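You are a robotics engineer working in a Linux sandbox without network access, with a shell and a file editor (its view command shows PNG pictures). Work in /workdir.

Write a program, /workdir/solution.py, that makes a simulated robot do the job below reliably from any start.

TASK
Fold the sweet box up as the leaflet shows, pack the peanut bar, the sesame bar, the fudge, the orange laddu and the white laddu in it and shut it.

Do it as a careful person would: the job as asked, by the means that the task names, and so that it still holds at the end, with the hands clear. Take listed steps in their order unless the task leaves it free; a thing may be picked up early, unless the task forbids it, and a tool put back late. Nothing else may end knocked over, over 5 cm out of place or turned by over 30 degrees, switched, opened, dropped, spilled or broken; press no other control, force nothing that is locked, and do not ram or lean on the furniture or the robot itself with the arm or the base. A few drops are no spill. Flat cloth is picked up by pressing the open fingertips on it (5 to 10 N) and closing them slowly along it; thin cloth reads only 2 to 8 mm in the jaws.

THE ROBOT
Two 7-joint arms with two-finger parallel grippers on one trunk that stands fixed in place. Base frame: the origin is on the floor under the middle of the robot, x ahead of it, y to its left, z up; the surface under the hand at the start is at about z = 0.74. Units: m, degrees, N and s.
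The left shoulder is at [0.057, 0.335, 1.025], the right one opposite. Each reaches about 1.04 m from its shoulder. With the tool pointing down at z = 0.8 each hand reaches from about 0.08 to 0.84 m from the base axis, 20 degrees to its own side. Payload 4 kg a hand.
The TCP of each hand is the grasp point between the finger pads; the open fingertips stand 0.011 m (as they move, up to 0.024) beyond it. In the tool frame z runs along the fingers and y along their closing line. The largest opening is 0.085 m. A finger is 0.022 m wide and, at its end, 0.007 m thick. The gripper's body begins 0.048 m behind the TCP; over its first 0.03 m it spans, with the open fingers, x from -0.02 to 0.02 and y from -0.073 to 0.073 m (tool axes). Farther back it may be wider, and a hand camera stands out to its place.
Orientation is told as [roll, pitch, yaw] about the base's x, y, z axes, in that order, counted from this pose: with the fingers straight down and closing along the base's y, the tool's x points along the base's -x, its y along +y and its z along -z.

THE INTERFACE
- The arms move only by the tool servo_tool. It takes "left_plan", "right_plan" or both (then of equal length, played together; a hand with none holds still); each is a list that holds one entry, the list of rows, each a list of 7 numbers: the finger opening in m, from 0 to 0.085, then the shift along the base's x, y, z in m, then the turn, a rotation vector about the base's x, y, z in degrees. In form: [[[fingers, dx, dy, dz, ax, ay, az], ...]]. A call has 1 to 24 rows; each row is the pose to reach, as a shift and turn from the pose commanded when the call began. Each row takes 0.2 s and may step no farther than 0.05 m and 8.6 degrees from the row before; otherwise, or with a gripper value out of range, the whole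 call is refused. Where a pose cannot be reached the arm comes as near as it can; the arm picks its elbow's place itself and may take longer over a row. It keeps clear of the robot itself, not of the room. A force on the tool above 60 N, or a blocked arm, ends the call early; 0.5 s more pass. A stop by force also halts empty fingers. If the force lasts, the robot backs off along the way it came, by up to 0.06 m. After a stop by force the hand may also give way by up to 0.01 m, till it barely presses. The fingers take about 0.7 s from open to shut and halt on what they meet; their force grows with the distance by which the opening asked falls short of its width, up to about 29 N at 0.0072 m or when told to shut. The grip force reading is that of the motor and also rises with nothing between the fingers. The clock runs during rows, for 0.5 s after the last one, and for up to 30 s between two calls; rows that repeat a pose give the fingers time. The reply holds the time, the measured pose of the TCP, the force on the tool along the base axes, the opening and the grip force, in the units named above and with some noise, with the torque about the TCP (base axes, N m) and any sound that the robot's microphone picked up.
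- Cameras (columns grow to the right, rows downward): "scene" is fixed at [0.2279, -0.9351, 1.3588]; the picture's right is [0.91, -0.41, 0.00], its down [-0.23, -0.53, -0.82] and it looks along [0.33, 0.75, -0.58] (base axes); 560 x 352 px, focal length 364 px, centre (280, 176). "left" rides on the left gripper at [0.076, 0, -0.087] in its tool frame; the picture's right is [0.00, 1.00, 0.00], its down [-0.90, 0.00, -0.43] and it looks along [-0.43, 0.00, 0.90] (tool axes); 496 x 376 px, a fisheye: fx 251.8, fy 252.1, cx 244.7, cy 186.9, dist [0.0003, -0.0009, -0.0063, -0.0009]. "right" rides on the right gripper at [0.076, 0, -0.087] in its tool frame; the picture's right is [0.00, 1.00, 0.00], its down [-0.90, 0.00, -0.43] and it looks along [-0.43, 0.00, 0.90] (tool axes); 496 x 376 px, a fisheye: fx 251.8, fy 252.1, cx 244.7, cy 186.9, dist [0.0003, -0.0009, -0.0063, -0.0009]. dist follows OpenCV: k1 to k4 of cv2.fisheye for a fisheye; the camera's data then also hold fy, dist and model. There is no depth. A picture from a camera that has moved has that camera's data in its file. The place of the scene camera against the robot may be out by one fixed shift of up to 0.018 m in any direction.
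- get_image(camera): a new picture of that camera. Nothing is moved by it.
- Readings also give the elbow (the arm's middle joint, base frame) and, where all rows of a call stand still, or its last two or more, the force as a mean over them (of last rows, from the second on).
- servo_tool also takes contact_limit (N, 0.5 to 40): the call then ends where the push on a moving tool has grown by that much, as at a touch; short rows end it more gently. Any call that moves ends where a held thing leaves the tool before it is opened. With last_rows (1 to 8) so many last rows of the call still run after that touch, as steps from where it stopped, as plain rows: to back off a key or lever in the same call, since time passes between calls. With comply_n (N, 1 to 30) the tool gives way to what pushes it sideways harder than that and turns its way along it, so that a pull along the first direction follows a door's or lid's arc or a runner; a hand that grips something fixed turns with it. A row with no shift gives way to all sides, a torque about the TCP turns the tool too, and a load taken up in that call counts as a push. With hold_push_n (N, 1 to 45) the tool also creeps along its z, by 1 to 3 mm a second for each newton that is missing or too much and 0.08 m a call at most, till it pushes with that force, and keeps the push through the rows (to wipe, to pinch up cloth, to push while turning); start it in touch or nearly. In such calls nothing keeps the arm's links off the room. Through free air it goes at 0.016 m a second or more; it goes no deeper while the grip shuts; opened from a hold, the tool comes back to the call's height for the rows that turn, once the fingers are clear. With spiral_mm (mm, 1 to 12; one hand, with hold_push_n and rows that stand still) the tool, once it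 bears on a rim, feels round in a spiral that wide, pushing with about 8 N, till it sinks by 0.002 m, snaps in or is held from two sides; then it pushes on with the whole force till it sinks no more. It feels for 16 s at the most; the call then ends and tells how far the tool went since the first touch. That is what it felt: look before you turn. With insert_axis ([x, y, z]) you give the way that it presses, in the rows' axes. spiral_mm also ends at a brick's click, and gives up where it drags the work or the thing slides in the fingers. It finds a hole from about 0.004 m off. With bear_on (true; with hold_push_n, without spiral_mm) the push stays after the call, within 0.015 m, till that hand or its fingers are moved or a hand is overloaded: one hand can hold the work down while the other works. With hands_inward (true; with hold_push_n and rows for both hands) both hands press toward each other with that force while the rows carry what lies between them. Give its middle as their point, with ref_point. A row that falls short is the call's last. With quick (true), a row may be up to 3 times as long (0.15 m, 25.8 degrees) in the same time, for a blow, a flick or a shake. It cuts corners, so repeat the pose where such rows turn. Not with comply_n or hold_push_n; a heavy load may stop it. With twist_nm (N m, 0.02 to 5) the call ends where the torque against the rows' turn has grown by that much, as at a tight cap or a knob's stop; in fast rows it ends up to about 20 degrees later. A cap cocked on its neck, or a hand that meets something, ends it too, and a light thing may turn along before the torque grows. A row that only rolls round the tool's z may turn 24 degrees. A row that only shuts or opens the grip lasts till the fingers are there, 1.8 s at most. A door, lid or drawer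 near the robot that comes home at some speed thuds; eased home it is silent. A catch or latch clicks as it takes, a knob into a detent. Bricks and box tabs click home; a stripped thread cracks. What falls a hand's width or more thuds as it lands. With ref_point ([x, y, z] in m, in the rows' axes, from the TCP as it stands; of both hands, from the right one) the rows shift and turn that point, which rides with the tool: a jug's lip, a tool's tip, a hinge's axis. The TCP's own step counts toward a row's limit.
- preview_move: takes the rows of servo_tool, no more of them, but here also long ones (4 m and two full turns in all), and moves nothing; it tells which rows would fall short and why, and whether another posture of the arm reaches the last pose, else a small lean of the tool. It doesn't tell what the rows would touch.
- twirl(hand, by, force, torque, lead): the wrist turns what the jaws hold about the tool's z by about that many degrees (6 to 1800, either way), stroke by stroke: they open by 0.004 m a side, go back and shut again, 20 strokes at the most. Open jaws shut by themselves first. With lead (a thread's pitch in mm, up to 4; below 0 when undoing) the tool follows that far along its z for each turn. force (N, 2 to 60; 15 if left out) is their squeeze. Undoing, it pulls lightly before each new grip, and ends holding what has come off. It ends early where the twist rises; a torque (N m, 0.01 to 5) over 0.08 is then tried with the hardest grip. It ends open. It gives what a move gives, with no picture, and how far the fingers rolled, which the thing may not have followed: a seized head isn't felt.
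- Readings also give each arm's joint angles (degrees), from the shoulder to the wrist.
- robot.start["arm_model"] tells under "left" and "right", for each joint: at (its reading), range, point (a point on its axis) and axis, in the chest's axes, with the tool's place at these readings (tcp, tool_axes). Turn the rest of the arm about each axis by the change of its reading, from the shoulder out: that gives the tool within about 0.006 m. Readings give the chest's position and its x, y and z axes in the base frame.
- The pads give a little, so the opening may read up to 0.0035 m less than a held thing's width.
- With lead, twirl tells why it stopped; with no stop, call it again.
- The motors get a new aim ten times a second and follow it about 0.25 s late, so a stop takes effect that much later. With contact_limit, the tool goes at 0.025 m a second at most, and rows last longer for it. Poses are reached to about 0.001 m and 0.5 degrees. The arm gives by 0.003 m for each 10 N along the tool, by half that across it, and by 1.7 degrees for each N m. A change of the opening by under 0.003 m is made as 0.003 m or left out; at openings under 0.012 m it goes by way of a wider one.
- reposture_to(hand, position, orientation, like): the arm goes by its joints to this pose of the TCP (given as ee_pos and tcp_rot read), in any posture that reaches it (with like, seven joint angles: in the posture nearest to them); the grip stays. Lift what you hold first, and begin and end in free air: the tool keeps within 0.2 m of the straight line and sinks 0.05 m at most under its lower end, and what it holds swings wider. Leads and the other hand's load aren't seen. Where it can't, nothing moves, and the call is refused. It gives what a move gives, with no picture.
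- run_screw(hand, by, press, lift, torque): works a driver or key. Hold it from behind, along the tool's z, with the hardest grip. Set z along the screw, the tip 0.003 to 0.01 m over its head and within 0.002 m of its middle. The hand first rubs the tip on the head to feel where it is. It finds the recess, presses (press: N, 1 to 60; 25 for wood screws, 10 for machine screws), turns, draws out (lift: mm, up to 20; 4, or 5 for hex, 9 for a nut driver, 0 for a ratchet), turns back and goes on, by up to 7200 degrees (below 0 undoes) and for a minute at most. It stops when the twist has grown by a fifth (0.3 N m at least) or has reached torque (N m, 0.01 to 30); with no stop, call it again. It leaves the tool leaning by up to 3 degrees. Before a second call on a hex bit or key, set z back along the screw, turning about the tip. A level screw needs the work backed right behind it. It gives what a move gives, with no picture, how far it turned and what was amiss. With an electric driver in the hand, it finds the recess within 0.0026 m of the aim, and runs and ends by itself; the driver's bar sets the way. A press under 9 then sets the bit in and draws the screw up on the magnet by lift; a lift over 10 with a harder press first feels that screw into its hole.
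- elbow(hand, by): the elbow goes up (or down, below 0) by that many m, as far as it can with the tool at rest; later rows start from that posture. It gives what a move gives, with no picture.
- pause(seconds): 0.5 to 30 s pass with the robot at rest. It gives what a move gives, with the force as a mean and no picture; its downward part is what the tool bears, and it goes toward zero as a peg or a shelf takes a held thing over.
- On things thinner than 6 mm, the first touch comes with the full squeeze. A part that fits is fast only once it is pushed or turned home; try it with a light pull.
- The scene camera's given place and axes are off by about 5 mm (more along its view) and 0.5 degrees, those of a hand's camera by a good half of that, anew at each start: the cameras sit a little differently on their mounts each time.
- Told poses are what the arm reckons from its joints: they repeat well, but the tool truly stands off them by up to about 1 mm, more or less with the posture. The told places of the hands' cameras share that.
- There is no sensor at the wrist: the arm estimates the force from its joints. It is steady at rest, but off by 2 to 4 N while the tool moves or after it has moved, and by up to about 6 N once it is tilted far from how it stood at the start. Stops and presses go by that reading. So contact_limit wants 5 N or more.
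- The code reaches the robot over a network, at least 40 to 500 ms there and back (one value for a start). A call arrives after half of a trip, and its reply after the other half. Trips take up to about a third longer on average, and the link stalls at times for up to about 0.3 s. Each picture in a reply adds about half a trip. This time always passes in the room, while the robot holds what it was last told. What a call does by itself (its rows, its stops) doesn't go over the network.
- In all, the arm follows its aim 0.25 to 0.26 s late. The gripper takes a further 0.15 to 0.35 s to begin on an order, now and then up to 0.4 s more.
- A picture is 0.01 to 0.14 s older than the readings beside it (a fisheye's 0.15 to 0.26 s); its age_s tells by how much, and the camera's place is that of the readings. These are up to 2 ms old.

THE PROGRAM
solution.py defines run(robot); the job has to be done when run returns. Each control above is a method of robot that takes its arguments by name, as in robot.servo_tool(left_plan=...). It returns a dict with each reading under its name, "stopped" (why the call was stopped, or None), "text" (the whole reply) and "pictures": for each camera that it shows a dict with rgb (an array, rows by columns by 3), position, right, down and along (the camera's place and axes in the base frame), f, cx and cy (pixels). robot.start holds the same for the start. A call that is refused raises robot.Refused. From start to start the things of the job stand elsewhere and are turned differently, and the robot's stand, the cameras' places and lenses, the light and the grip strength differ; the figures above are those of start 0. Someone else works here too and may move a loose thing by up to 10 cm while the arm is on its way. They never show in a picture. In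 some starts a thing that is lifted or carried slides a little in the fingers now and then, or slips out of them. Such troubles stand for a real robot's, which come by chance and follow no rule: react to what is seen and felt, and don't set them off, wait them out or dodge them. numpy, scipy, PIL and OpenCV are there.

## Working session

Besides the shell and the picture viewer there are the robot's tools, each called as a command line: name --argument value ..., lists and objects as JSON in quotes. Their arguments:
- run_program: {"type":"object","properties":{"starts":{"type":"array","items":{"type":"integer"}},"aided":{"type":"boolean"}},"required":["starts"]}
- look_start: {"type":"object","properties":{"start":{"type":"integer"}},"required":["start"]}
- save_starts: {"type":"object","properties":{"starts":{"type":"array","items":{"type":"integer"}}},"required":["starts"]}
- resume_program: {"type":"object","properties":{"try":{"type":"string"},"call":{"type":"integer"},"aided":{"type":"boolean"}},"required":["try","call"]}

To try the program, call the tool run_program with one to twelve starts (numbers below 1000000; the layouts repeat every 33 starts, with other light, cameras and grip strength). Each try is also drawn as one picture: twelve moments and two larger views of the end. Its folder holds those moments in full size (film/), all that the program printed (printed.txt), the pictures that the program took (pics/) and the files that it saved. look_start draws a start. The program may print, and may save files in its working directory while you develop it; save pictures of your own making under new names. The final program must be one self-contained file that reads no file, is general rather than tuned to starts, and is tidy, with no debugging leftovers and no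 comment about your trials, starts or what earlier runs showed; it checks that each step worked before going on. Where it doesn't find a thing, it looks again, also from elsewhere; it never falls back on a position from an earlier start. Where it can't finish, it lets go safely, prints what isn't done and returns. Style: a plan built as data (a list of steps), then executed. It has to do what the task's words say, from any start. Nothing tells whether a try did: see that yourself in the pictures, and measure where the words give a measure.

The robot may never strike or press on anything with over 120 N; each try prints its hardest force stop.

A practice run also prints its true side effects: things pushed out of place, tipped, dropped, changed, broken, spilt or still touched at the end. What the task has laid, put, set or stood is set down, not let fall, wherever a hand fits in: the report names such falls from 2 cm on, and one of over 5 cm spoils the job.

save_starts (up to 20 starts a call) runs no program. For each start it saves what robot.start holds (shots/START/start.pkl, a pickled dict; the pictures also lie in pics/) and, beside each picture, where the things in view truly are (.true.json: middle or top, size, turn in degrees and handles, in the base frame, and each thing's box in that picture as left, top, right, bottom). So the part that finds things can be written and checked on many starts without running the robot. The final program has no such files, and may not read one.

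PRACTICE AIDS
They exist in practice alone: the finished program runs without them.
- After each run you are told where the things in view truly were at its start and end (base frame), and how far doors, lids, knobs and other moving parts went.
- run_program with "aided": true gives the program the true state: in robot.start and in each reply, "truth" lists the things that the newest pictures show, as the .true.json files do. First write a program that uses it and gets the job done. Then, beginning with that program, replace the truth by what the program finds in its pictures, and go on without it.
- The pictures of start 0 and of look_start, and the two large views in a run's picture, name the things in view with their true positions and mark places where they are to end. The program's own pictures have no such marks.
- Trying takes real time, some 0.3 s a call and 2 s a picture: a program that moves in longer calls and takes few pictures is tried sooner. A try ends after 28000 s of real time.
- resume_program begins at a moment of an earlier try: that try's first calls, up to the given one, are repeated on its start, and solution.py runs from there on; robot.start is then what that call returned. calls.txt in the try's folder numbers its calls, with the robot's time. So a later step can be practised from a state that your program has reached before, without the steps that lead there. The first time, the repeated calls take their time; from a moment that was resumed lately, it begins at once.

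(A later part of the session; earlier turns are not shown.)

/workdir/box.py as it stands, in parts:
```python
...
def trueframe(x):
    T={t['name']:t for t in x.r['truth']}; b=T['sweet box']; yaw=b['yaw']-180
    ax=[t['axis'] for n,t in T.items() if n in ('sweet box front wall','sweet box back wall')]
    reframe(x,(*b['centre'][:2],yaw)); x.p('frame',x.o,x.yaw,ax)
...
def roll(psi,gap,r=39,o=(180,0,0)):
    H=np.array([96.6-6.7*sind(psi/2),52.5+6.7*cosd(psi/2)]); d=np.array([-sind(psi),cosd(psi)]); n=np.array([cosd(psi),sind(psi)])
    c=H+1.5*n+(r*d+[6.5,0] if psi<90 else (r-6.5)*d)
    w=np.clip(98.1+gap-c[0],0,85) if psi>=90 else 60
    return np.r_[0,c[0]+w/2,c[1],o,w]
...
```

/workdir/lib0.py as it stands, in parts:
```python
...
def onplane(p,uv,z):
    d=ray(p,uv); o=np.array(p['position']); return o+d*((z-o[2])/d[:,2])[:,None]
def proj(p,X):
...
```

```bash
mkdir -p /workdir/src && cd /workdir/src && cat > a_arms.py <<'E'
"""Folds the sweet box, packs the five sweets in it and shuts it.

Lengths are in mm and angles in degrees. The table frame is the robot's base
frame with z = 0 on the table top. The box frame has its origin under the
middle of the box's floor, y toward the front wall and the lid at -y.

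A hand pose is (x, y, z, yaw, lean x, lean y, opening): the point between the
fingertips, the turn about the tool, and the way that the wrist leans.
"""
import itertools
from collections import namedtuple

import cv2
import numpy as np
from scipy.optimize import least_squares
from scipy.spatial.transform import Rotation


class Trouble(Exception):
    """A step did not come off."""


def require(condition, complaint):
    if not condition:
        raise Trouble(complaint)


def sin(angle):
    return np.sin(np.radians(angle))


def cos(angle):
    return np.cos(np.radians(angle))


def heading(angle):
    return np.array([cos(angle), sin(angle)])


def wrap(angle, period=360):
    return (angle + period / 2) % period - period / 2


def turned(points, angle):
    return np.asarray(points, float) @ np.array([heading(angle), heading(angle + 90)])


def rotation(vector):
    return cv2.Rodrigues(np.radians(np.asarray(vector, float)))[0]


def sweep(first, last, step):
    return np.linspace(first, last, int(np.ceil(abs(last - first) / step)) + 1)


# ---------------------------------------------------------------- the arms

HANDS = ("left", "right")
TABLE_ORIGIN = np.array([0.0, 0.0, 740.0])
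SHOULDER = {"left": np.array([60.0, 330.0, 285.0]), "right": np.array([60.0, -330.0, 285.0])}
WRIST_TO_TCP = 310.0
WRIST_RANGE = (260.0, 718.0)
TOOL_DOWN = np.diag([-1.0, 1.0, -1.0])
OPEN = 85.0
FINGER_HALF_WIDTH = 11.0
FINGER_THICKNESS = 6.5
ROW_SHIFT, ROW_TURN, ROWS_PER_CALL = 46.0, 8.3, 24
MOST_GIVE = 24.0


def pose(x, y, z, yaw=0, lean=(0, 0), opening=0):
    return np.array([x, y, z, yaw, *lean, opening], float)


def shifted(q, x=0, y=0, z=0, opening=None):
    return np.r_[q[:3] + (x, y, z), q[3:6], q[6] if opening is None else opening]


def at_height(q, z):
    return shifted(q, z=z - q[2])


def tool_axes(q):
    return rotation((-q[5], q[4], 0)) @ rotation((0, 0, q[3])) @ TOOL_DOWN


def tip_length(opening):
    """How far the fingertips stand beyond the TCP; they swing on links."""
    return np.sqrt(57.5 ** 2 - (opening / 2 - 5.7) ** 2) - 33


def tcp_of(q):
    return q[:3] - tool_axes(q)[:, 2] * tip_length(q[6])


def stretch(hand, q):
    """The distance from the shoulder to the wrist."""
    return np.linalg.norm(tcp_of(q) - WRIST_TO_TCP * tool_axes(q)[:, 2] - SHOULDER[hand])


def reaches(hand, *poses):
    return all(WRIST_RANGE[0] < stretch(hand, q) < WRIST_RANGE[1] for q in poses)


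class Arms:
    """Moves the hands through poses of the table frame."""

    def __init__(self, robot):
        self.robot = robot
        self.reading = robot.start
        self.aim = {hand: self.measured(hand) for hand in HANDS}
        self.clicks = 0

    def measured(self, hand, opening=None):
        reading = self.reading
        if opening is None:
            opening = min(OPEN, 1000 * reading[hand + "_width"])
        turn = Rotation.from_euler("xyz", reading[hand + "_tcp_rot"], degrees=True).as_matrix()
        up = turn[:, 2]
        lean = up[:2] / max(np.hypot(*up[:2]), 1e-9) * np.degrees(np.arccos(min(up[2], 1)))
        level = rotation((lean[1], -lean[0], 0)) @ turn
        about = (reading[hand + "_joint angles"][6] - 135) * (1 if hand == "right" else -1)
        yaw = about + wrap(np.degrees(np.arctan2(level[1, 0], level[0, 0])) - about)
        tcp = 1000 * np.array(reading[hand + "_ee_pos"]) - TABLE_ORIGIN
        return pose(*(tcp - up * tip_length(opening)), yaw, lean, opening)

    def force(self, hand):
        return np.array(self.reading[hand + "_contact_force"])

    def grip_force(self, hand):
        return self.reading[hand + "_gripper_force"]

    def rows(self, paths, step):
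        """Cuts the paths, which are played side by side, into rows short enough."""
        rows = [{hand: self.aim[hand] for hand in paths}]
        for i in range(max(map(len, paths.values()))):
            legs = {hand: (rows[-1][hand], path[min(i, len(path) - 1)]) for hand, path in paths.items()}
            count = max(max(np.linalg.norm((b - a)[:3]) / step,
                            np.linalg.norm(tcp_of(b) - tcp_of(a)) / ROW_SHIFT,
                            np.linalg.norm((b - a)[3:6]) / ROW_TURN,
                            abs(b[3] - a[3]) / ROW_TURN + np.linalg.norm((b - a)[4:6]) / (2 * ROW_TURN))
                        for a, b in legs.values())
            count = max(1, int(np.ceil(count - 1e-6)))
            rows += [{hand: a + (b - a) * (k + 1) / count for hand, (a, b) in legs.items()}
                     for k in range(count)]
        return rows[1:]

    def move(self, paths, step=42, **options):
        """Plays the paths, at most `step` a row. Returns why it was stopped, or None."""
        rows = self.rows(paths, step)
        for first in range(0, len(rows), ROWS_PER_CALL):
            batch = rows[first:first + ROWS_PER_CALL]
            plans = {hand + "_plan": [[self.servo_row(hand, row[hand]) for row in batch]] for hand in paths}
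            self.reading = self.robot.servo_tool(**plans, **options)
            self.aim.update(batch[-1])
            text, stopped = self.reading["text"], self.reading["stopped"]
            self.clicks += sum(line.count("click") for line in text.splitlines() if "heard" in line)
            if stopped or "out of reach" in text:
                for hand in HANDS if stopped else paths:
                    self.aim[hand] = self.measured(hand, self.aim[hand][6])
                return text if stopped else "out of reach"
        return None

    def servo_row(self, hand, q):
        start = self.aim[hand]
        turn = Rotation.from_matrix(tool_axes(q) @ tool_axes(start).T).as_rotvec(degrees=True)
        return np.r_[np.clip(q[6], 0, OPEN) / 1000, (tcp_of(q) - tcp_of(start)) / 1000, turn].tolist()


E
cat > b_box.py <<'E'
# ------------------------------------------------------------- the cameras

WOOD = np.array([128.0, 88.0, 70.0], np.float32)
# A camera's errors: shift (3), turn (3), zoom in percent, and how far bright edges spread in pixels.
CAMERA_DOUBT = np.array([3.0, 3.0, 4.0, 0.4, 0.4, 0.4, 0.6, 0.5])


def sample(image, pixels, outside=0):
    pixels = np.asarray(pixels, np.float32)
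    return cv2.remap(image, pixels[..., 0], pixels[..., 1], cv2.INTER_LINEAR, borderValue=outside)


def disc(radius):
    return cv2.getStructuringElement(cv2.MORPH_ELLIPSE, (2 * radius + 1,) * 2)


def grid(xs, ys, z):
    return np.stack(np.broadcast_arrays(xs[:, None], ys[None, :], float(z)), -1)


class View:
    """A picture of a hand's fisheye camera, its colours balanced on the table's wood."""

    def __init__(self, hand, picture, gain, errors):
        self.hand = hand
        self.picture = picture
        self.correct(errors)
        self.rgb = picture["rgb"].astype(np.float32) * gain
        red, green, blue = cv2.split(cv2.GaussianBlur(self.rgb, (0, 0), 0.7))
        self.yellowness = green - blue
        self.card = ((green - blue > 0.33 * green + 8) & (green < 1.1 * red)).astype(np.float32)
        self.wood = ((red > 1.17 * green) & (red < 1.9 * green) & (blue > 0.62 * green)
                     & (red > 50) & (green < 165)).astype(np.float32)
        black = ((red < 1.3 * blue + 4) & (red < 75)).astype(np.uint8)
        black = cv2.dilate(cv2.morphologyEx(black, cv2.MORPH_OPEN, disc(3)), disc(4))
        self.clear = 1 - black.astype(np.float32)

    def correct(self, errors):
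        picture = self.picture
        axes = np.array([picture["right"], picture["down"], picture["along"]])
        self.at = 1000 * np.array(picture["position"]) - TABLE_ORIGIN + errors[:3] @ axes
        self.axes = rotation(errors[3:6]) @ axes
        self.focal = np.array([picture["f"], picture["fy"]]) * (1 + errors[6] / 100)
        self.centre = np.array([picture["cx"], picture["cy"]])
        self.spread = errors[7]

    def distortion(self, angle):
        return np.polyval([*self.picture["dist"][::-1], 1], angle ** 2)

    def project(self, points):
        seen = (points - self.at) @ self.axes.T
        aside = np.hypot(seen[..., 0], seen[..., 1]) + 1e-9
        angle = np.minimum(np.arctan2(aside, seen[..., 2]), 1.5)
        return seen[..., :2] * (angle * self.distortion(angle) / aside)[..., None] * self.focal + self.centre

    def rays(self, pixels):
        flat = (pixels - self.centre) / self.focal
        radius = np.linalg.norm(flat, axis=1) + 1e-9
        angle = radius
        for _ in range(4):
            angle = radius / self.distortion(np.minimum(angle, 1.5))
        return np.c_[flat * (np.sin(angle) / radius)[:, None], np.cos(angle)] @ self.axes


def colour_gain(hand, pictures):
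    """The factors that give the table the same colour in every camera and light."""
    colours = []
    for picture in pictures:
        view = View(hand, picture, np.ones(3, np.float32), np.zeros(8))
        pixels = view.project(grid(sweep(530, 760, 6), sweep(-650, 380, 6), 0))
        colours.append(sample(view.rgb, pixels)[np.linalg.norm(pixels - view.centre, axis=-1) < 220])
    colours = np.concatenate(colours)
    red, green, blue = colours.T
    wood = (red > 1.15 * green) & (red > 60) & (blue > 0.55 * green)
    require(wood.sum() > 100, "the table isn't in view")
    return WOOD / np.median(colours[wood], axis=0)


# ----------------------------------------------------------------- the box

CARD = 3.0
SIDE_X, EAR_Y, WALL_Y = 91.5, 93.3, 96.6
WALL_HEIGHT, LID_LENGTH, FLAP_LENGTH = 51.0, 183.0, 42.0

# A panel of the flat blank hangs on its parent by a crease through `hinge`, and lies toward `out`.
Panel = namedtuple("Panel", "parent hinge out outline")


def mirrored(outline, sx=-1, sy=1):
    return [(sx * x, sy * y) for x, y in outline]


def symmetric(half):
    return half + mirrored(half)[::-1]


def make_panels():
    side = [(91.5, -93.3), (142.7, -93.3), (142.7, 93.3), (91.5, 93.3)]
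    ear = [(94.5, 93.3), (140.5, 93.3), (140.5, 133), (130, 152.5), (94.5, 152.5)]
    wing = [(86.8, -155), (96, -158), (106, -166), (117, -181), (128, -201), (128, -307), (86.8, -323)]
    inner = [(89, 154.3), (86.5, 202.5), (67, 202.5), (64, 205.5), (35, 205.5), (32, 202.5)]
    panels = {
        "floor": (None, (0, 0), (1, 0), symmetric([(91.5, -96.6), (91.5, 96.6)])),
        "front wall": ("floor", (0, 96.6), (0, 1), symmetric([(92.5, 96.6), (92.5, 147.6)])),
        "wall top": ("front wall", (0, 147.6), (0, 1), symmetric([(89, 147.6), (89, 154.3)])),
        "inner wall": ("wall top", (0, 154.3), (0, 1), symmetric(inner)),
        "back wall": ("floor", (0, -96.6), (0, -1), symmetric([(90.5, -96.6), (90.5, -147.5)])),
        "lid": ("back wall", (0, -147.5), (0, -1), symmetric([(86.8, -147.5), (86.8, -330.5)])),
        "flap": ("lid", (0, -330.5), (0, -1), symmetric([(81, -330.5), (69, -372.5)])),
    }
    for end, sx in (("near", -1), ("far", 1)):
        panels[end + " side"] = ("floor", (sx * 91.5, 0), (sx, 0), mirrored(side, sx))
        panels[end + " front ear"] = (end + " side", (0, 93.3), (0, 1), mirrored(ear, sx))
        panels[end + " back ear"] = (end + " side", (0, -93.3), (0, -1), mirrored(ear, sx, -1))
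        panels[end + " wing"] = ("lid", (sx * 86.8, 0), (sx, 0), mirrored(wing, sx))
    return {name: Panel(parent, *(np.array(part, float) for part in parts))
            for name, (parent, *parts) in panels.items()}


PANELS = make_panels()
NAMES = list(PANELS)
CREASES = NAMES[1:]
NOTHING, CUT_EDGE = -1, -2
MAP_CORNER, MAP_SCALE = np.array([-150.0, -380.0]), 3


def make_panel_map():
    """A raster of the flat blank that holds each panel's number."""
    raster = np.full((300 * MAP_SCALE, 592 * MAP_SCALE), NOTHING, np.int16)
    for number, panel in enumerate(PANELS.values()):
        corners = (panel.outline - MAP_CORNER)[:, ::-1] * MAP_SCALE
        cv2.fillPoly(raster, [corners.astype(np.int32)], number)
    return raster


def make_rim():
    """Points along the panels' outlines: panel number, place and outward normal."""
    rim = []
    for number, panel in enumerate(PANELS.values()):
        sense = np.sign(cv2.contourArea(panel.outline.astype(np.float32), True))
        for a, b in zip(panel.outline, np.roll(panel.outline, -1, 0)):
            length = np.linalg.norm(b - a)
            along = (b - a) / length
            if length > 9:
                rim += [(number, *(a + s * along), *turned(along, -90 * sense)) for s in sweep(4, length - 4, 6)]
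    rim = np.array(rim)
    return rim[:, 0].astype(int), rim[:, 1:3], rim[:, 3:5]


PANEL_MAP = make_panel_map()
RIM_PANEL, RIM_POINT, RIM_NORMAL = make_rim()


def family(name):
    """A panel and all that hangs on it."""
    return [name] + [n for child in NAMES if PANELS[child].parent == name for n in family(child)]


class Box:
    """Where the box lies and how far each crease is folded, kept up to date from pictures."""

    def __init__(self, place=(0, 0, 0)):
        self.place = np.array(place, float)
        self.angle = dict.fromkeys(CREASES, 0.0)

    def to_table(self, q):
        yaw = self.place[2]
        return np.r_[turned(q[:2], yaw) + self.place[:2], q[2], q[3] + yaw, turned(q[4:6], yaw), q[6]]

    def from_table(self, q):
        yaw = self.place[2]
        return np.r_[self.local(q[:2]), q[2], q[3] - yaw, turned(q[4:6], -yaw), q[6]]

    def local(self, points):
        return turned(points - self.place[:2], -self.place[2])

    def frames(self):
        """For each panel, the turn and shift that take the flat blank to the table frame."""
        turns, shifts = [rotation((0, 0, self.place[2]))], [np.r_[self.place[:2], 0]]
        for name in CREASES:
            parent, hinge, out, _ = PANELS[name]
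            number = NAMES.index(parent)
            fold = rotation(np.array([out[1], -out[0], 0]) * self.angle[name])
            pivot = np.array([*hinge, CARD / 2])
            turns.append(turns[number] @ fold)
            shifts.append(turns[number] @ (pivot - fold @ pivot) + shifts[number])
        return np.array(turns), np.array(shifts)

    def folded(self, numbers, points):
        turns, shifts = self.frames()
        return np.einsum("nij,nj->ni", turns[numbers], points) + shifts[numbers]

    def corners(self, name):
        outline = PANELS[name].outline
        return self.folded([NAMES.index(name)] * len(outline), np.c_[outline, np.full(len(outline), CARD)])

    def cast(self, view, rays, names=NAMES):
        """What each ray meets first (a panel's number, CUT_EDGE or NOTHING), and how far off."""
        met, depth = np.full(len(rays), NOTHING), np.full(len(rays), np.inf)
        turns, shifts = self.frames()
        for number in map(NAMES.index, names):
            eye, ways = (view.at - shifts[number]) @ turns[number], rays @ turns[number]
            near = CARD if eye[2] > CARD / 2 else 0
            for level, what in ((near, number), (CARD - near, CUT_EDGE)):
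                far = (level - eye[2]) / (ways[:, 2] + 1e-12)
                cell = (eye[:2] + far[:, None] * ways[:, :2] - MAP_CORNER) * MAP_SCALE
                cell = np.clip(cell, 0, np.array(PANEL_MAP.shape) - 1).astype(int)
                hit = (PANEL_MAP[cell[:, 0], cell[:, 1]] == number) & (far > 0) & (far < depth)
                met[hit], depth[hit] = what, far[hit]
        return met, depth

    def search(self, views):
        """Finds the box roughly, anywhere on the table, by its footprint."""
        cell = 6
        xs, ys = np.arange(0, 1250, cell), np.arange(-950, 750, cell)
        votes, count = 0, 0
        for view in views:
            pixels = view.project(grid(xs, ys, CARD))
            clear = sample(view.clear, pixels)
            votes, count = votes + clear * (2 * sample(view.card, pixels) - 1), count + clear
        evidence = (votes / np.maximum(count, 1)).astype(np.float32)
        half, found = 390 // cell, []
        for yaw in range(-180, 180, 3):
            self.place = np.array([0.0, 0.0, yaw])
            shape = np.zeros((2 * half + 1,) * 2, np.float32)
            for name in NAMES:
                cv2.fillPoly(shape, [np.int32(np.round(self.corners(name)[:, 1::-1] / cell + half))], 1)
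            scores = cv2.matchTemplate(evidence + 0.4 * np.abs(evidence), shape, cv2.TM_CCORR)
            _, score, _, (column, row) = cv2.minMaxLoc(scores)
            found.append((score, xs[row + half], ys[column + half], yaw))
        self.place = np.array(max(found)[1:], float)

    def scan(self, views, name, low, high):
        """Sets one crease to the angle at which the box looks most like the pictures."""
        moving, angles = family(name), sweep(low, high, 3)
        swept = []
        for self.angle[name] in angles[::3]:
            swept += [self.corners(n) for n in moving]
        scores = np.zeros(len(angles))
        for view in views:
            area = np.zeros(view.clear.shape, np.uint8)
            cv2.fillConvexPoly(area, cv2.convexHull(np.int32(view.project(np.concatenate(swept)))), 1)
            rows, columns = np.nonzero(cv2.dilate(area, disc(6)) * view.clear)
            every = len(rows) // 6000 + 1
            rows, columns = rows[::every], columns[::every]
            rays, votes = view.rays(np.c_[columns, rows]), 2 * view.card[rows, columns] - 1
            rest, rest_depth = self.cast(view, rays, [n for n in NAMES if n not in moving])
            for k, self.angle[name] in enumerate(angles):
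                met, depth = self.cast(view, rays, moving)
                scores[k] += every * votes[np.where(depth < rest_depth, met, rest) >= 0].sum()
        self.angle[name] = angles[np.argmax(scores)]

    def match_edges(self, view, reach):
        """Pairs the rim points in sight with yellow edges at most `reach` off; also counts the former."""
        turns, shifts = self.frames()
        above = np.einsum("ni,ni->n", view.at - shifts, turns[:, :, 2]) > CARD / 2
        flat = np.c_[RIM_POINT, CARD * above[RIM_PANEL]]
        points = self.folded(RIM_PANEL, flat)
        pixels = view.project(points)
        along, outward = (view.project(self.folded(RIM_PANEL, flat + np.c_[way, np.zeros(len(way))])) - pixels
                          for way in (turned(RIM_NORMAL, 90), RIM_NORMAL))
        normals = turned(along, 90) / (np.linalg.norm(along, axis=1, keepdims=True) + 1e-9)
        normals *= np.sign(np.sum(normals * outward, axis=1, keepdims=True))
        keep = sample(view.clear, pixels[None])[0] > 0.99
        for offset in (-3, 1.5, 3.5):
            met, _ = self.cast(view, view.rays(pixels + offset * normals))
            keep &= met == RIM_PANEL if offset < 0 else met < 0
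        keep[0] |= not keep.any()
        numbers, flat, pixels, normals = RIM_PANEL[keep], flat[keep], pixels[keep], normals[keep]
        scale = view.focal[0] / np.linalg.norm(points[keep] - view.at, axis=1)
        limit = np.clip(reach * scale, 2, 60)[:, None]
        offsets = np.arange(-int(limit.max()) - 4, int(limit.max()) + 5)
        lines = pixels[:, None] + offsets[None, :, None] * normals[:, None]
        profile, card = sample(view.yellowness, lines), sample(view.card, lines)
        inner, outer = np.roll(profile, 3, 1), np.roll(profile, -3, 1)
        drop = np.roll(profile, 1, 1) - np.roll(profile, -1, 1)
        before, after = np.roll(drop, 1, 1), np.roll(drop, -1, 1)
        edge = ((drop >= before) & (drop > after) & (drop > 0.2 * inner) & (outer < 0.55 * inner)
                & (np.roll(card, 3, 1) > 0.5) & (sample(view.clear, lines) > 0.99) & (np.abs(offsets) <= limit))
        best = np.arange(len(edge)), np.argmin(np.where(edge, np.abs(offsets), 999), axis=1)
        fine = (after - before)[best] / (2 * np.maximum((2 * drop - before - after)[best], 1e-6))
        seen = pixels + (offsets[best[1]] + fine)[:, None] * normals
        return [part[edge[best]] for part in (numbers, flat, seen, normals, scale)], len(numbers)

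    def fit(self, views, reaches_mm, doubt, errors=None):
        """Fits the place, the creases in `doubt` and, if given, the cameras' errors to the edges seen.

        Returns how many rim points lie on an edge, and their share of those in sight.
        """
        hands = list(errors or ())
        prior = np.r_[self.place, [self.angle[name] for name in doubt], np.zeros(8 * len(hands))]
        spread = np.r_[30, 30, 10, list(doubt.values()), np.tile(CAMERA_DOUBT, len(hands))]

        def misses(x):
            values = prior + x * spread
            self.place = values[:3]
            self.angle.update(zip(doubt, values[3:]))
            if errors:
                errors.update(zip(hands, values[3 + len(doubt):].reshape(-1, 8)))
                for view in views:
                    view.correct(errors[view.hand])
            turns, shifts = self.frames()
            parts = []
            for view, (numbers, flat, seen, normals, scale) in zip(views, matches):
                pixels = view.project(np.einsum("nij,nj->ni", turns[numbers], flat) + shifts[numbers])
                parts.append((np.sum((pixels - seen) * normals, axis=1) + view.spread) / np.hypot(0.4, 0.4 * scale))
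            return np.concatenate(parts)

        def costs(x, slack):
            miss = misses(x) / slack
            return np.r_[np.sign(miss) * np.sqrt(np.log1p(miss ** 2)), 2 * x]

        x = np.zeros(len(prior))
        for reach in reaches_mm:
            matches, counts = zip(*(self.match_edges(view, reach) for view in views))
            x = least_squares(costs, x, args=(max(1, reach / 2),), max_nfev=6, ftol=1e-3).x
            good = np.sum(np.abs(misses(x)) < 2.5)
        return good, good / sum(counts)


E
cd .. && cat > t_vis.py <<'E'
import pickle,time,sys
for f in ('a_arms','b_box'): exec(open(f'src/{f}.py').read())
import json,glob
def things(s):
    T={}
    for f in glob.glob(f'shots/{s}/pics/*.true.json'):
        for t in json.load(open(f))['things']: T[t['name']]=t
    return T
for s in range(33):
    d=pickle.load(open(f'shots/{s}/start.pkl','rb')); t0=time.time()
    V=[View(h,d['pictures'][h],colour_gain(h,[d['pictures'][h]]),np.zeros(8)) for h in HANDS]
    b=Box(); b.search(V); p0=b.place.copy(); t1=time.time(); q=b.fit(V,(25,12,6),{})
    t=things(s)['sweet box']; tr=np.r_[np.array(t['centre'][:2])*1000,wrap(t['yaw']-180)]
    print(s,(p0-tr).round(0),(b.place-tr).round(1),q[0],round(q[1],2),'%.1f %.1f'%(t1-t0,time.time()-t1),end=' | ' if s%2==0 else '\n')
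E
python3 t_vis.py
```

```text
0 [-6.  1.  0.] [-3.3  0.4 -0.2] 310 0.81 0.7 0.1 | 1 [ 4. -6. -1.] [ 0.1 -1.5  0. ] 398 0.84 0.7 0.1
2 [-3. -2.  1.] [-4.  -2.3 -0.2] 419 0.9 0.7 0.1 | 3 [0. 3. 2.] [0.8 1.3 0.1] 323 0.74 0.6 0.1
4 [ 1. -5.  1.] [ 1.5 -3.3  0.1] 247 0.59 0.6 0.1 | 5 [ -6. -10.   1.] [-5.  -3.6  0.1] 276 0.57 0.7 0.1
6 [ 4. -4. -1.] [-0.5 -4.   0.2] 325 0.71 0.7 0.1 | 7 [-5. -2.  1.] [-3.7  1.6 -0.2] 283 0.62 0.7 0.1
8 [ 3. -5.  0.] [ 1.6 -1.4  0.5] 345 0.76 0.7 0.1 | 9 [-3. -5. -1.] [-0.2 -0.2 -0.3] 167 0.35 0.7 0.1
10 [ 0. -6.  0.] [-0.5 -2.4  0.4] 362 0.86 0.7 0.1 | 11 [2. 5. 0.] [2.3 3.7 0.3] 252 0.57 0.6 0.1
12 [-4. -1.  1.] [-2.8 -1.7  0.1] 449 0.93 0.8 0.1 | 13 [ 2. -6.  0.] [-2.2 -1.2 -0. ] 232 0.45 1.0 0.1
14 [ 3. -1. -1.] [0.6 1.7 0.3] 382 0.86 0.9 0.1 | 15 [-7. -4.  1.] [-3.6 -3.6 -0.3] 400 0.88 0.7 0.1
16 [-2. -4.  0.] [ 0.1  1.  -0.6] 306 0.57 0.7 0.1 | 17 [ 2. -1.  0.] [-2.   3.7  0.1] 326 0.75 0.7 0.1
18 [6. 3. 1.] [ 3.6  0.5 -0. ] 227 0.54 0.7 0.1 | 19 [-1.  2.  1.] [0.5 2.4 0.2] 383 0.85 0.7 0.1
20 [ 1. -1. -2.] [-0.2 -0.1 -1.1] 234 0.52 0.7 0.1 | 21 [ 6. -6.  1.] [ 3.1 -3.   0.9] 255 0.65 0.7 0.1
22 [ 4. -1.  0.] [ 1.5 -1.5  0.4] 310 0.62 0.7 0.1 | 23 [ 0. -5.  1.] [-2.3 -2.2  0.1] 348 0.84 0.7 0.1
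24 [1. 0. 0.] [-1.5  4.6 -0.1] 183 0.42 0.7 0.1 | 25 [-1.  3.  0.] [-3.4  3.2 -0.1] 351 0.78 0.7 0.1
26 [-2. -3.  1.] [0.3 0.2 0.1] 244 0.51 0.9 0.1 | 27 [-3. -1.  1.] [-1.3  0.9 -0.2] 284 0.66 0.9 0.1
28 [ 4. -7.  1.] [ 2.8 -6.4 -0. ] 187 0.4 0.9 0.1 | 29 [ 3. -4. -1.] [ 0.6 -4.  -0.1] 289 0.64 0.9 0.1
30 [ 1. -3. -1.] [-0.5 -0.4  0.1] 423 0.84 0.7 0.1 | 31 [-3. -2.  1.] [-1.4  2.1 -0.1] 271 0.64 0.6 0.1
32 [-1.  0. -1.] [-1.6  2.8 -0.3] 429 0.95 0.6 0.1 | 
```

```bash
cd /workdir && cat > src/c_sweets.py <<'E'
# -------------------------------------------------------------- the sweets

# A sweet's place is (x, y, yaw); its width lies along the yaw. `slot` is its place in the box.
Sweet = namedtuple("Sweet", "shape width length height colour slot")
SWEETS = {
    "peanut bar": Sweet("bar", 40, 90, 20, (215, 145, 85), (27, -33, 0)),
    "sesame bar": Sweet("bar", 40, 90, 20, (235, 215, 170), (-27, -33, 0)),
    "fudge": Sweet("square", 44, 44, 22, (145, 190, 90), (0, 48, 0)),
    "orange laddu": Sweet("ball", 41, 41, 33, (240, 160, 55), (-53, 42, 90)),
    "white laddu": Sweet("ball", 41, 41, 33, (230, 222, 205), (53, 42, 90)),
}
SYMMETRY = {"bar": 180, "square": 90, "ball": 15}
LABEL, STRIPE, CUP, YELLOW = (225, 220, 215), (200, 75, 70), (60, 30, 25), (215, 180, 50)
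SWEET_LEVEL = 20.0
LEAST_LIKENESS = 0.7


def rectangle(width, length):
    return np.array([(1, 1), (-1, 1), (-1, -1), (1, -1)]) * (width / 2, length / 2)


def circle(radius):
    return radius * heading(np.arange(0, 360, 15)).T


def placed(outline, place):
    return turned(outline, place[2]) + place[:2]


def footprint(name, place):
    sweet = SWEETS[name]
    outline = circle(sweet.width / 2) if sweet.shape == "ball" else rectangle(sweet.width, sweet.length)
    return placed(outline, place)


def layers(sweet):
    """The sweet as a stack of flat shapes: height, outline and colour."""
    colour = np.array(sweet.colour, float)
    if sweet.shape == "ball":
        cup = [(z, circle(15 + z / 3), CUP) for z in sweep(0, 16, 2)]
        return cup + [(18 + 15 * sin(a), circle(19 * cos(a)), colour * (0.75 + 0.25 * sin(a)))
                      for a in sweep(0, 80, 10)]
    parts = [(rectangle(sweet.width, sweet.length), colour)]
    if sweet.shape == "bar":
        parts.append((rectangle(sweet.width, 38), np.array(LABEL)))
    stack = [(z, outline, 0.75 * tint) for z in sweep(0, sweet.height, 2) for outline, tint in parts]
    if sweet.shape == "bar":
        parts += [(rectangle(sweet.width, 4) + (0, y), STRIPE) for y in (-17, 17)]
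    return stack + [(sweet.height, outline, tint) for outline, tint in parts]


def likeness(top_view, cell, sweet, yaw, eye, ground):
    """How well each spot of a view from above matches the sweet as it looks from `eye`."""
    half = int((np.hypot(sweet.width, sweet.length) / 2 + 16) / cell)
    paint = np.full((2 * half + 1, 2 * half + 1, 4), (*ground, 0), np.uint8)
    for z, outline, colour in layers(sweet):
        seen = eye[:2] + (turned(outline, yaw) - eye[:2]) * (eye[2] - SWEET_LEVEL) / (eye[2] - z)
        corners = np.int32(16 * (seen[:, ::-1] / cell + half))
        cv2.fillConvexPoly(paint, corners, (*map(float, colour), 1), shift=4)
    mask = cv2.dilate(paint[..., 3], disc(round(7 / cell))).astype(np.float32)
    mask /= mask.sum()
    pattern = paint[..., :3].astype(np.float32)
    pattern = cv2.GaussianBlur(pattern, (0, 0), 1.2 / cell)
    pattern -= np.einsum("ij,ijk->k", mask, pattern)
    power = np.einsum("ij,ijk->", mask, pattern ** 2)
    shared = sum(cv2.filter2D(top_view[..., k], -1, pattern[..., k] * mask) for k in range(3))
    variance = cv2.filter2D((top_view ** 2).sum(2), -1, mask) - (cv2.filter2D(top_view, -1, mask) ** 2).sum(2)
    return shared / np.sqrt(power * np.maximum(variance, 0.35 * power))


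def best_matches(view, sweet, centre, radius, cell, yaws, eye, ground, count=1):
    """The places within `radius` of `centre` that look most like the sweet, with their likeness."""
    steps = np.arange(-radius - 66, radius + 66 + cell, cell)
    xs, ys = centre[0] + steps, centre[1] + steps
    top_view = sample(view.rgb, view.project(grid(xs, ys, SWEET_LEVEL)))
    scores = np.array([likeness(top_view, cell, sweet, yaw, eye, ground) for yaw in yaws])
    inside = np.abs(steps) <= radius
    best, matches = scores.max(0) * np.outer(inside, inside), []
    for _ in range(count):
        row, column = np.unravel_index(np.argmax(best), best.shape)
        matches.append((best[row, column], np.array([xs[row], ys[column], yaws[np.argmax(scores[:, row, column])]])))
        best[np.hypot(xs[:, None] - xs[row], ys - ys[column]) < 30] = 0
    return matches


def sightings(view, name, centre, radius, ground=WOOD):
    """Likely places of one sweet in one picture, as (likeness, name, place)."""
    sweet = SWEETS[name]
    ball = sweet.shape == "ball"
    yaws = [0] if ball else np.arange(0, SYMMETRY[sweet.shape], 12)
    found = []
    for rough, place in best_matches(view, sweet, centre, radius, 3, yaws, np.array([0, 0, 1e4]), ground, 3):
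        if rough > 0.45:
            yaws = [0] if ball else place[2] + sweep(-12, 12, 2)
            eye = view.at - (*place[:2], 0)
            score, place = best_matches(view, sweet, place, 14, 1, yaws, eye, ground)[0]
            found.append((score, name, place))
    return found


def sort_out(found):
    """Gives each sweet its likeliest place that no likelier sweet has taken."""
    places = {}
    for score, name, place in sorted(found, key=lambda sighting: -sighting[0]):
        free = all(np.linalg.norm((place - other)[:2]) > 36 for other in places.values())
        if score > LEAST_LIKENESS and name not in places and free:
            places[name] = place
    return places


E
cat > t_sw.py <<'E'
import pickle,time,sys
for f in ('a_arms','b_box','c_sweets'): exec(open(f'src/{f}.py').read())
import json,glob
def things(s):
    T={}
    for f in glob.glob(f'shots/{s}/pics/*.true.json'):
        for t in json.load(open(f))['things']: T[t['name']]=t
    return T
for s in range(33):
    d=pickle.load(open(f'shots/{s}/start.pkl','rb')); t0=time.time(); h='left'
    v=View(h,d['pictures'][h],colour_gain(h,[d['pictures'][h]]),np.zeros(8)); T=things(s); o=f'{s:2d}'
    for n in SWEETS:
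        F=sightings(v,n,(680,160),290)
        if n not in T: o+=' |  --  '; continue
        c=np.array(T[n]['centre'][:2])*1000
        g=[f for f in F if np.linalg.norm(f[2][:2]-c)<15]; b=[f[0] for f in F if np.linalg.norm(f[2][:2]-c)>=15]
        o+=' |'+(f'{g[0][0]*100:.0f}' if g else '--')+f'/{max(b+[0])*100:.0f}'+(f' {wrap(g[0][2][2]-T[n]["yaw"],90):.0f}' if g and 'laddu' not in n else '')
    print(o,'%.1f'%(time.time()-t0))
E
python3 t_sw.py
```

```text
 0 |92/76 1 |95/89 -1 |86/61 -1 |90/69 |95/84 3.0
 1 |92/78 0 |95/87 1 |86/61 0 |91/66 |96/82 3.0
 2 |92/82 2 |94/83 0 |86/56 0 |--/71 |96/76 3.1
 3 |88/66 -1 |--/80 |--/65 |94/70 |97/75 3.0
 4 |--/76 |94/68 1 |86/60 -1 |91/62 |97/86 2.9
 5 |93/81 0 |94/85 0 |87/62 0 |94/73 |95/79 2.7
 6 |91/78 0 |96/87 0 |87/57 0 |89/54 |69/82 3.1
 7 |83/78 1 |94/76 0 |84/57 0 |92/66 |98/83 3.0
 8 |91/80 0 |93/84 0 |86/48 0 |94/63 |84/79 3.1
 9 |--/79 |92/57 1 |83/56 1 |96/72 |97/75 2.9
10 |90/74 0 |95/89 0 |86/58 -1 |86/62 |97/82 3.6
11 |92/78 1 |95/85 0 |86/58 1 |92/67 |97/82 3.0
12 |91/78 1 |94/85 0 |85/59 -2 |90/72 |96/80 3.0
13 |89/73 0 |92/86 1 |81/60 -1 |81/20 |94/89 2.8
14 |91/80 1 |91/84 0 |85/52 1 |72/73 |97/75 2.8
15 |93/76 1 |92/86 -1 |85/59 -1 |--/69 |96/72 2.8
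16 |92/75 0 |93/87 -1 |86/57 1 |92/62 |98/82 2.8
17 |93/76 -1 |90/87 0 |87/54 -1 |92/61 |98/80 2.9
18 |92/83 0 |93/83 0 |85/57 0 |--/71 |97/72 2.8
19 |66/80 -10 |93/64 0 |84/48 0 |95/64 |84/74 2.9
20 |91/68 0 |72/88 2 |84/51 -1 |--/64 |96/74 3.0
21 |81/79 4 |93/75 0 |84/62 -1 |95/70 |96/82 3.0
22 |74/73 1 |92/65 1 |85/57 1 |91/65 |96/81 2.9
23 |73/75 1 |92/62 0 |87/58 1 |92/64 |--/83 2.8
24 |92/72 -1 |85/85 0 |85/56 1 |--/70 |97/65 2.8
25 |89/70 0 |--/83 |73/54 8 |--/66 |98/78 2.8
26 |93/68 1 |--/84 |85/46 0 |94/71 |97/76 2.8
27 |91/72 1 |--/82 |86/66 -1 |94/72 |95/71 2.9
28 |92/68 0 |--/89 |87/55 -1 |94/69 |97/78 2.9
29 |86/82 -1 |94/80 0 |83/55 0 |95/70 |96/70 2.9
30 |92/79 1 |93/88 0 |87/57 0 |90/66 |96/83 2.9
31 |92/78 2 |91/84 1 |85/54 1 |--/69 |97/73 2.9
32 |92/82 0 |92/84 -1 |84/59 -1 |96/73 |95/75 2.9
```

```bash
cd /workdir && python3 - <<'E'
s=open('src/a_arms.py').read()
a=s.index('    def move(self, paths'); b=s.index('    def servo_row')
s=s[:a]+'''    def move(self, paths, step=42, carrying=False, **options):
        """Plays the paths, at most `step` a row. Returns why it was stopped, or None."""
        rows = self.rows(paths, step)
        while rows:
            batch, before = rows[:ROWS_PER_CALL], dict(self.aim)
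            plans = {hand + "_plan": [[self.servo_row(hand, row[hand]) for row in batch]] for hand in batch[0]}
            self.reading = self.robot.servo_tool(**plans, **options)
            self.aim.update(batch[-1])
            text, stopped = self.reading["text"], self.reading["stopped"]
            self.clicks += sum(line.count("click") for line in text.splitlines() if "heard" in line)
            if not stopped and "out of reach" not in text:
                rows = rows[ROWS_PER_CALL:]
                continue
            for hand in HANDS if stopped else paths:
                self.aim[hand] = self.measured(hand, self.aim[hand][6])
            row = re.search(r"stopped in row (\\d+)", text)
            if carrying or "left the tool" not in text:
                return str(stopped or "out of reach")
            # Card that gives way between the fingers counts as a lost load: take up both aims again.
            rows = [{**before, **rest} for rest in rows[min(int(row[1]) if row else len(batch), len(rows) - 1):]]
        return None

'''+s[b:]
s=s.replace('import itertools\n','import itertools\nimport re\n').replace('''                            np.linalg.norm((b - a)[3:6]) / ROW_TURN,
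                            abs(b[3] - a[3]) / ROW_TURN + np.linalg.norm((b - a)[4:6]) / (2 * ROW_TURN))''','''                            (abs(b[3] - a[3]) + np.linalg.norm((b - a)[4:6])) / ROW_TURN)''')
open('src/a_arms.py','w').write(s)
E
cat > src/d_paths.py <<'E'
# ---------------------------------------------- hand poses, in the box frame

# A hand that presses the box to the table while the other one folds.
Hold = namedtuple("Hold", "hand pose force")
LEFT_ON_FLOOR = Hold("left", pose(0, 45, 9, 90, (0, 35)), 22)
RIGHT_ON_FLOOR = Hold("right", pose(0, -60, 4, -45, (0, -10)), 24)
LEFT_ON_LID = Hold("left", pose(10, -190, 9, 120, (-18, 32)), 24)

# A free edge that a finger pad lifts: `length` from its crease and `offset` along it,
# with the push that makes it stick to the pad.
Edge = namedtuple("Edge", "hand hold length offset yaw opening push")
EDGES = {
    "near side": Edge("right", LEFT_ON_FLOOR, 51.2, -32, -270, 85, 15),
    "far side": Edge("right", LEFT_ON_FLOOR, 51.2, -32, -270, 85, 15),
    "front wall": Edge("left", RIGHT_ON_FLOOR, 105.9, 0, 180, 60, 8),
    "near wing": Edge("right", LEFT_ON_LID, 41.2, -270, -270, 85, 16),
    "far wing": Edge("right", LEFT_ON_LID, 41.2, -270, -270, 85, 16),
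    "flap": Edge("right", LEFT_ON_LID, 42.0, 0, -180, 60, 15),
}


def rest_angle(fold):
    """Where a crease springs back to."""
    return 0.54 * (fold - 9.5)


def pad_at(name, tip, lean, opening):
    """The outer finger's pad ends at `tip`: so far out from the crease, and so high."""
    panel, edge = PANELS[name], EDGES[name]
    out, z = tip - opening / 2 * heading(-lean)
    spot = panel.hinge + out * panel.out + edge.offset * np.abs(panel.out[::-1])
    return pose(*spot, z, edge.yaw, lean * panel.out, opening)


def pad_behind(name, angle):
    """The pad lies against the outer face of a panel that is already off the table."""
    edge = EDGES[name]
    lean, depth = np.interp(angle, (60, 90), (10, 0)), np.interp(angle, (50, 90), (13, 9))
    push = np.interp(angle, (18, 30, 50, 80), (3, 8, 5, 0)) * edge.push / 16
    rim = edge.length * heading(angle) + CARD / 2 * (heading(angle - 90) + (0, 1))
    tip = rim - depth * heading(max(angle, 90 - lean)) - (push, 0)
    return pad_at(name, tip, lean, np.interp(angle, (40, 90), (edge.opening, 36)))


def behind_ear(name, angle, yaw, lean):
    """The shut fingers stand against the outer face of an ear of an upright side."""
    sx, sy = PANELS[PANELS[name].parent].out[0], PANELS[name].out[1]
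    axes = tool_axes(pose(0, 0, 0, yaw, lean))
    normal = np.array([sx * cos(angle), sy * sin(angle), 0])
    half = np.abs(normal @ axes[:, :2]) @ (FINGER_HALF_WIDTH, FINGER_THICKNESS) + CARD / 2
    touch = np.array([sx * (SIDE_X + 0.5 - 40 * sin(angle)), sy * (EAR_Y + 40 * cos(angle)), 36])
    return pose(*(touch + half * normal + 10 * axes[:, 2]), yaw, lean)


def behind_front(angle):
    """The inner finger's back pushes the rim of the front wall, which is still straight."""
    y, z = EDGES["front wall"].length * heading(angle) + (WALL_Y + CARD / 2 + FINGER_THICKNESS, -9.5)
    return pose(0, y + 30, z, 180, opening=60)


def rolling(angle):
    """The inner finger rolls the inner wall over, while the outer one comes to back the front wall."""
    crease = np.array([WALL_Y, WALL_HEIGHT + CARD / 2]) + 6.7 * heading(90 + angle / 2) + CARD / 2 * heading(angle)
    if angle < 90:
        (y, z), opening = crease + 39 * heading(90 + angle) + (FINGER_THICKNESS, 0), 60
    else:
        y, z = crease + 32.5 * heading(90 + angle)
        opening = WALL_Y + CARD / 2 + np.interp(angle, (90, 120, 150), (20, 4, 0)) - y
    return pose(0, y + opening / 2, z, 180, opening=opening)


def astride_front(y, z, opening):
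    return pose(0, y, z, 180, opening=opening)


def along_lid(back, lid, distance):
    """(y, z) of the point of the lid at this distance from its crease."""
    return np.array([-WALL_Y, CARD / 2]) + WALL_HEIGHT * heading(180 - back) + distance * heading(180 - back - lid)


def on_flap(back, flap, depth, opening):
    """The fingers reach so deep over the flap's rim."""
    tip = along_lid(back, 0, LID_LENGTH) + (FLAP_LENGTH - depth) * heading(180 - back - flap)
    return pose(0, *tip, -180, (0, back + flap - 90), opening)


def behind_lid(back, lid, distance, lean, opening=0, gap=0):
    """The upper finger's tip touches the lid's outer face."""
    touch = along_lid(back, lid, distance) + (CARD / 2 + gap) * heading(270 - back - lid)
    finger = opening / 2 + (FINGER_THICKNESS if back + lid + lean < 180 else 0)
    return pose(0, *(touch - finger * heading(lean)), -180, (0, -lean), opening)


def astride_lid(gape):
    """One finger backs the back wall, the other keeps the lid down to this gape."""
    lean = gape + np.degrees(np.arcsin((17.4 * cos(gape) - 1.5 * sin(gape) - 1.5) / OPEN))
    return pose(0, *((-WALL_Y - CARD / 2, 35) + OPEN / 2 * heading(lean)), -180, (0, -lean), OPEN)


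def before_flap(y, z, lean=0):
    return pose(0, y, z, 90, (0, lean), 30)


def eye_over(x, y, z, yaw, tilt=25):
    """The open hand has its camera at this point; at a tilt of 25 it looks straight down."""
    q = pose(0, 0, 0, yaw, tilt * heading(yaw), OPEN)
    return shifted(q, *((x, y, z) - tcp_of(q) - tool_axes(q) @ (76, 0, -87)))


def hand_points(q):
    """Points on the fingers, their links and the camera."""
    half = q[6] / 2
    profile = [(11, half + out, back) for out in (0, 7) for back in (0, 12, 24, 37)]
    profile += [(14, half + 16, 41), (14, half + 25, 45), (14, 45 + 0.66 * half, 50), (38, 45, 85)]
    points = [(x * across, side * y, -back) for x, y, back in profile for across in (-1, 0, 1) for side in (-1, 1)]
    points += [(92, y, -92) for y in (-45, -22, 0, 22, 45)]
    return np.array(points) @ tool_axes(q).T + q[:3]


def room_around(q, obstacles):
    """How near the hand passes by the obstacles' top points as it comes straight down to this pose."""
    apart = hand_points(q)[:, None] - obstacles[np.linalg.norm(obstacles[:, :2] - q[:2], axis=1) < 160]
    return np.min(np.linalg.norm(apart[..., :2], axis=2)[apart[..., 2] < 2], initial=99)


E
cat > src/e_job.py <<'E'
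# ----------------------------------------------------------------- the job

TRAVEL_Z = 90
MAP_XS, MAP_YS = np.arange(250.0, 950.0, 4), np.arange(-650.0, 520.0, 4)


class Bench:
    """The hands and eyes at the table: moving, looking and holding the box down."""

    def __init__(self, robot):
        self.robot = robot
        self.arms = Arms(robot)
        self.box = Box()
        self.gain = {}
        self.errors = {hand: np.zeros(8) for hand in HANDS}
        self.holding = None

    def move(self, step=42, **paths):
        """Moves the hands through poses of the table frame."""
        stopped = self.arms.move(paths, step)
        require(not stopped, f"a move was stopped: {stopped}")

    def go(self, step=42, **paths):
        """Moves the hands through poses of the box frame."""
        self.move(step, **{hand: [self.box.to_table(q) for q in path] for hand, path in paths.items()})

    def travel(self, height=TRAVEL_Z, **goals):
        """Takes the hands up, across and down to poses of the table frame."""
        if self.holding and self.holding.hand in goals:
            self.holding = None
        self.move(**{hand: [at_height(q, max(q[2], height)) for q in (self.arms.aim[hand], goal)] + [goal]
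                     for hand, goal in goals.items()})

    def over(self, height=TRAVEL_Z, **goals):
        """Takes the hands up, across and down to poses of the box frame."""
        self.travel(height, **{hand: self.box.to_table(q) for hand, q in goals.items()})

    def tip(self, hand):
        return self.box.from_table(self.arms.measured(hand))

    def felt(self, hand):
        force = self.arms.force(hand)
        return np.r_[turned(force[:2], -self.box.place[2]), force[2]]

    def picture(self, hand):
        return self.robot.get_image(camera=hand)["pictures"][hand]

    def view(self, hand):
        return View(hand, self.picture(hand), self.gain[hand], self.errors[hand])

    def fits(self, views, unknown):
        box = self.box
        box.fit(views, (20, 8), {})
        for name, (low, high) in unknown.items():
            box.scan(views, name, low, high)
        count, share = box.fit(views, (5, 3), {name: 2.0 for name in CREASES if box.angle[name]})
        return count >= 40 and share > 0.5

    def look(self, *hands, unknown=None):
        """Measures the box anew; `unknown` gives the ranges of the creases that may have changed."""
        require(self.fits([self.view(hand) for hand in hands], unknown or {}), "the box isn't where it was")

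    def find_box(self):
        """Looks for the box from above, and from other places if it isn't seen."""
        x, y = min(self.box.place[0], 600), self.box.place[1]
        angles = dict(self.box.angle)
        unknown = {name: (min(angle - 45, 0), 96) for name, angle in angles.items() if angle}
        for height, aside in ((290, 0), (290, 70), (380, -70)):
            self.travel(left=eye_over(x - 40, max(y + 130, -100) + aside, height, 180),
                        right=eye_over(x - 40, min(y - 170, -200) + aside, height, -180))
            views = [self.view(hand) for hand in HANDS]
            if aside:
                self.box.angle.update(angles)
                self.box.search(views)
            if self.fits(views, unknown):
                return
        raise Trouble("the box isn't to be seen")

    def hold(self, hold, **others):
        """Presses the box down with one hand; the other one goes to its pose meanwhile."""
        hand = hold.hand
        if self.holding is hold:
            self.over(**others)
        else:
            self.over(**{hand: shifted(hold.pose, z=9)}, **others)
            self.go(8, **{hand: [shifted(hold.pose, z=-hold.force / 1.5)]})
        for _ in range(2):
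            excess = self.arms.force(hand) - (0, 0, hold.force)
            if np.linalg.norm(excess) < 3.5:
                break
            aim, tip = self.arms.aim[hand], self.arms.measured(hand)
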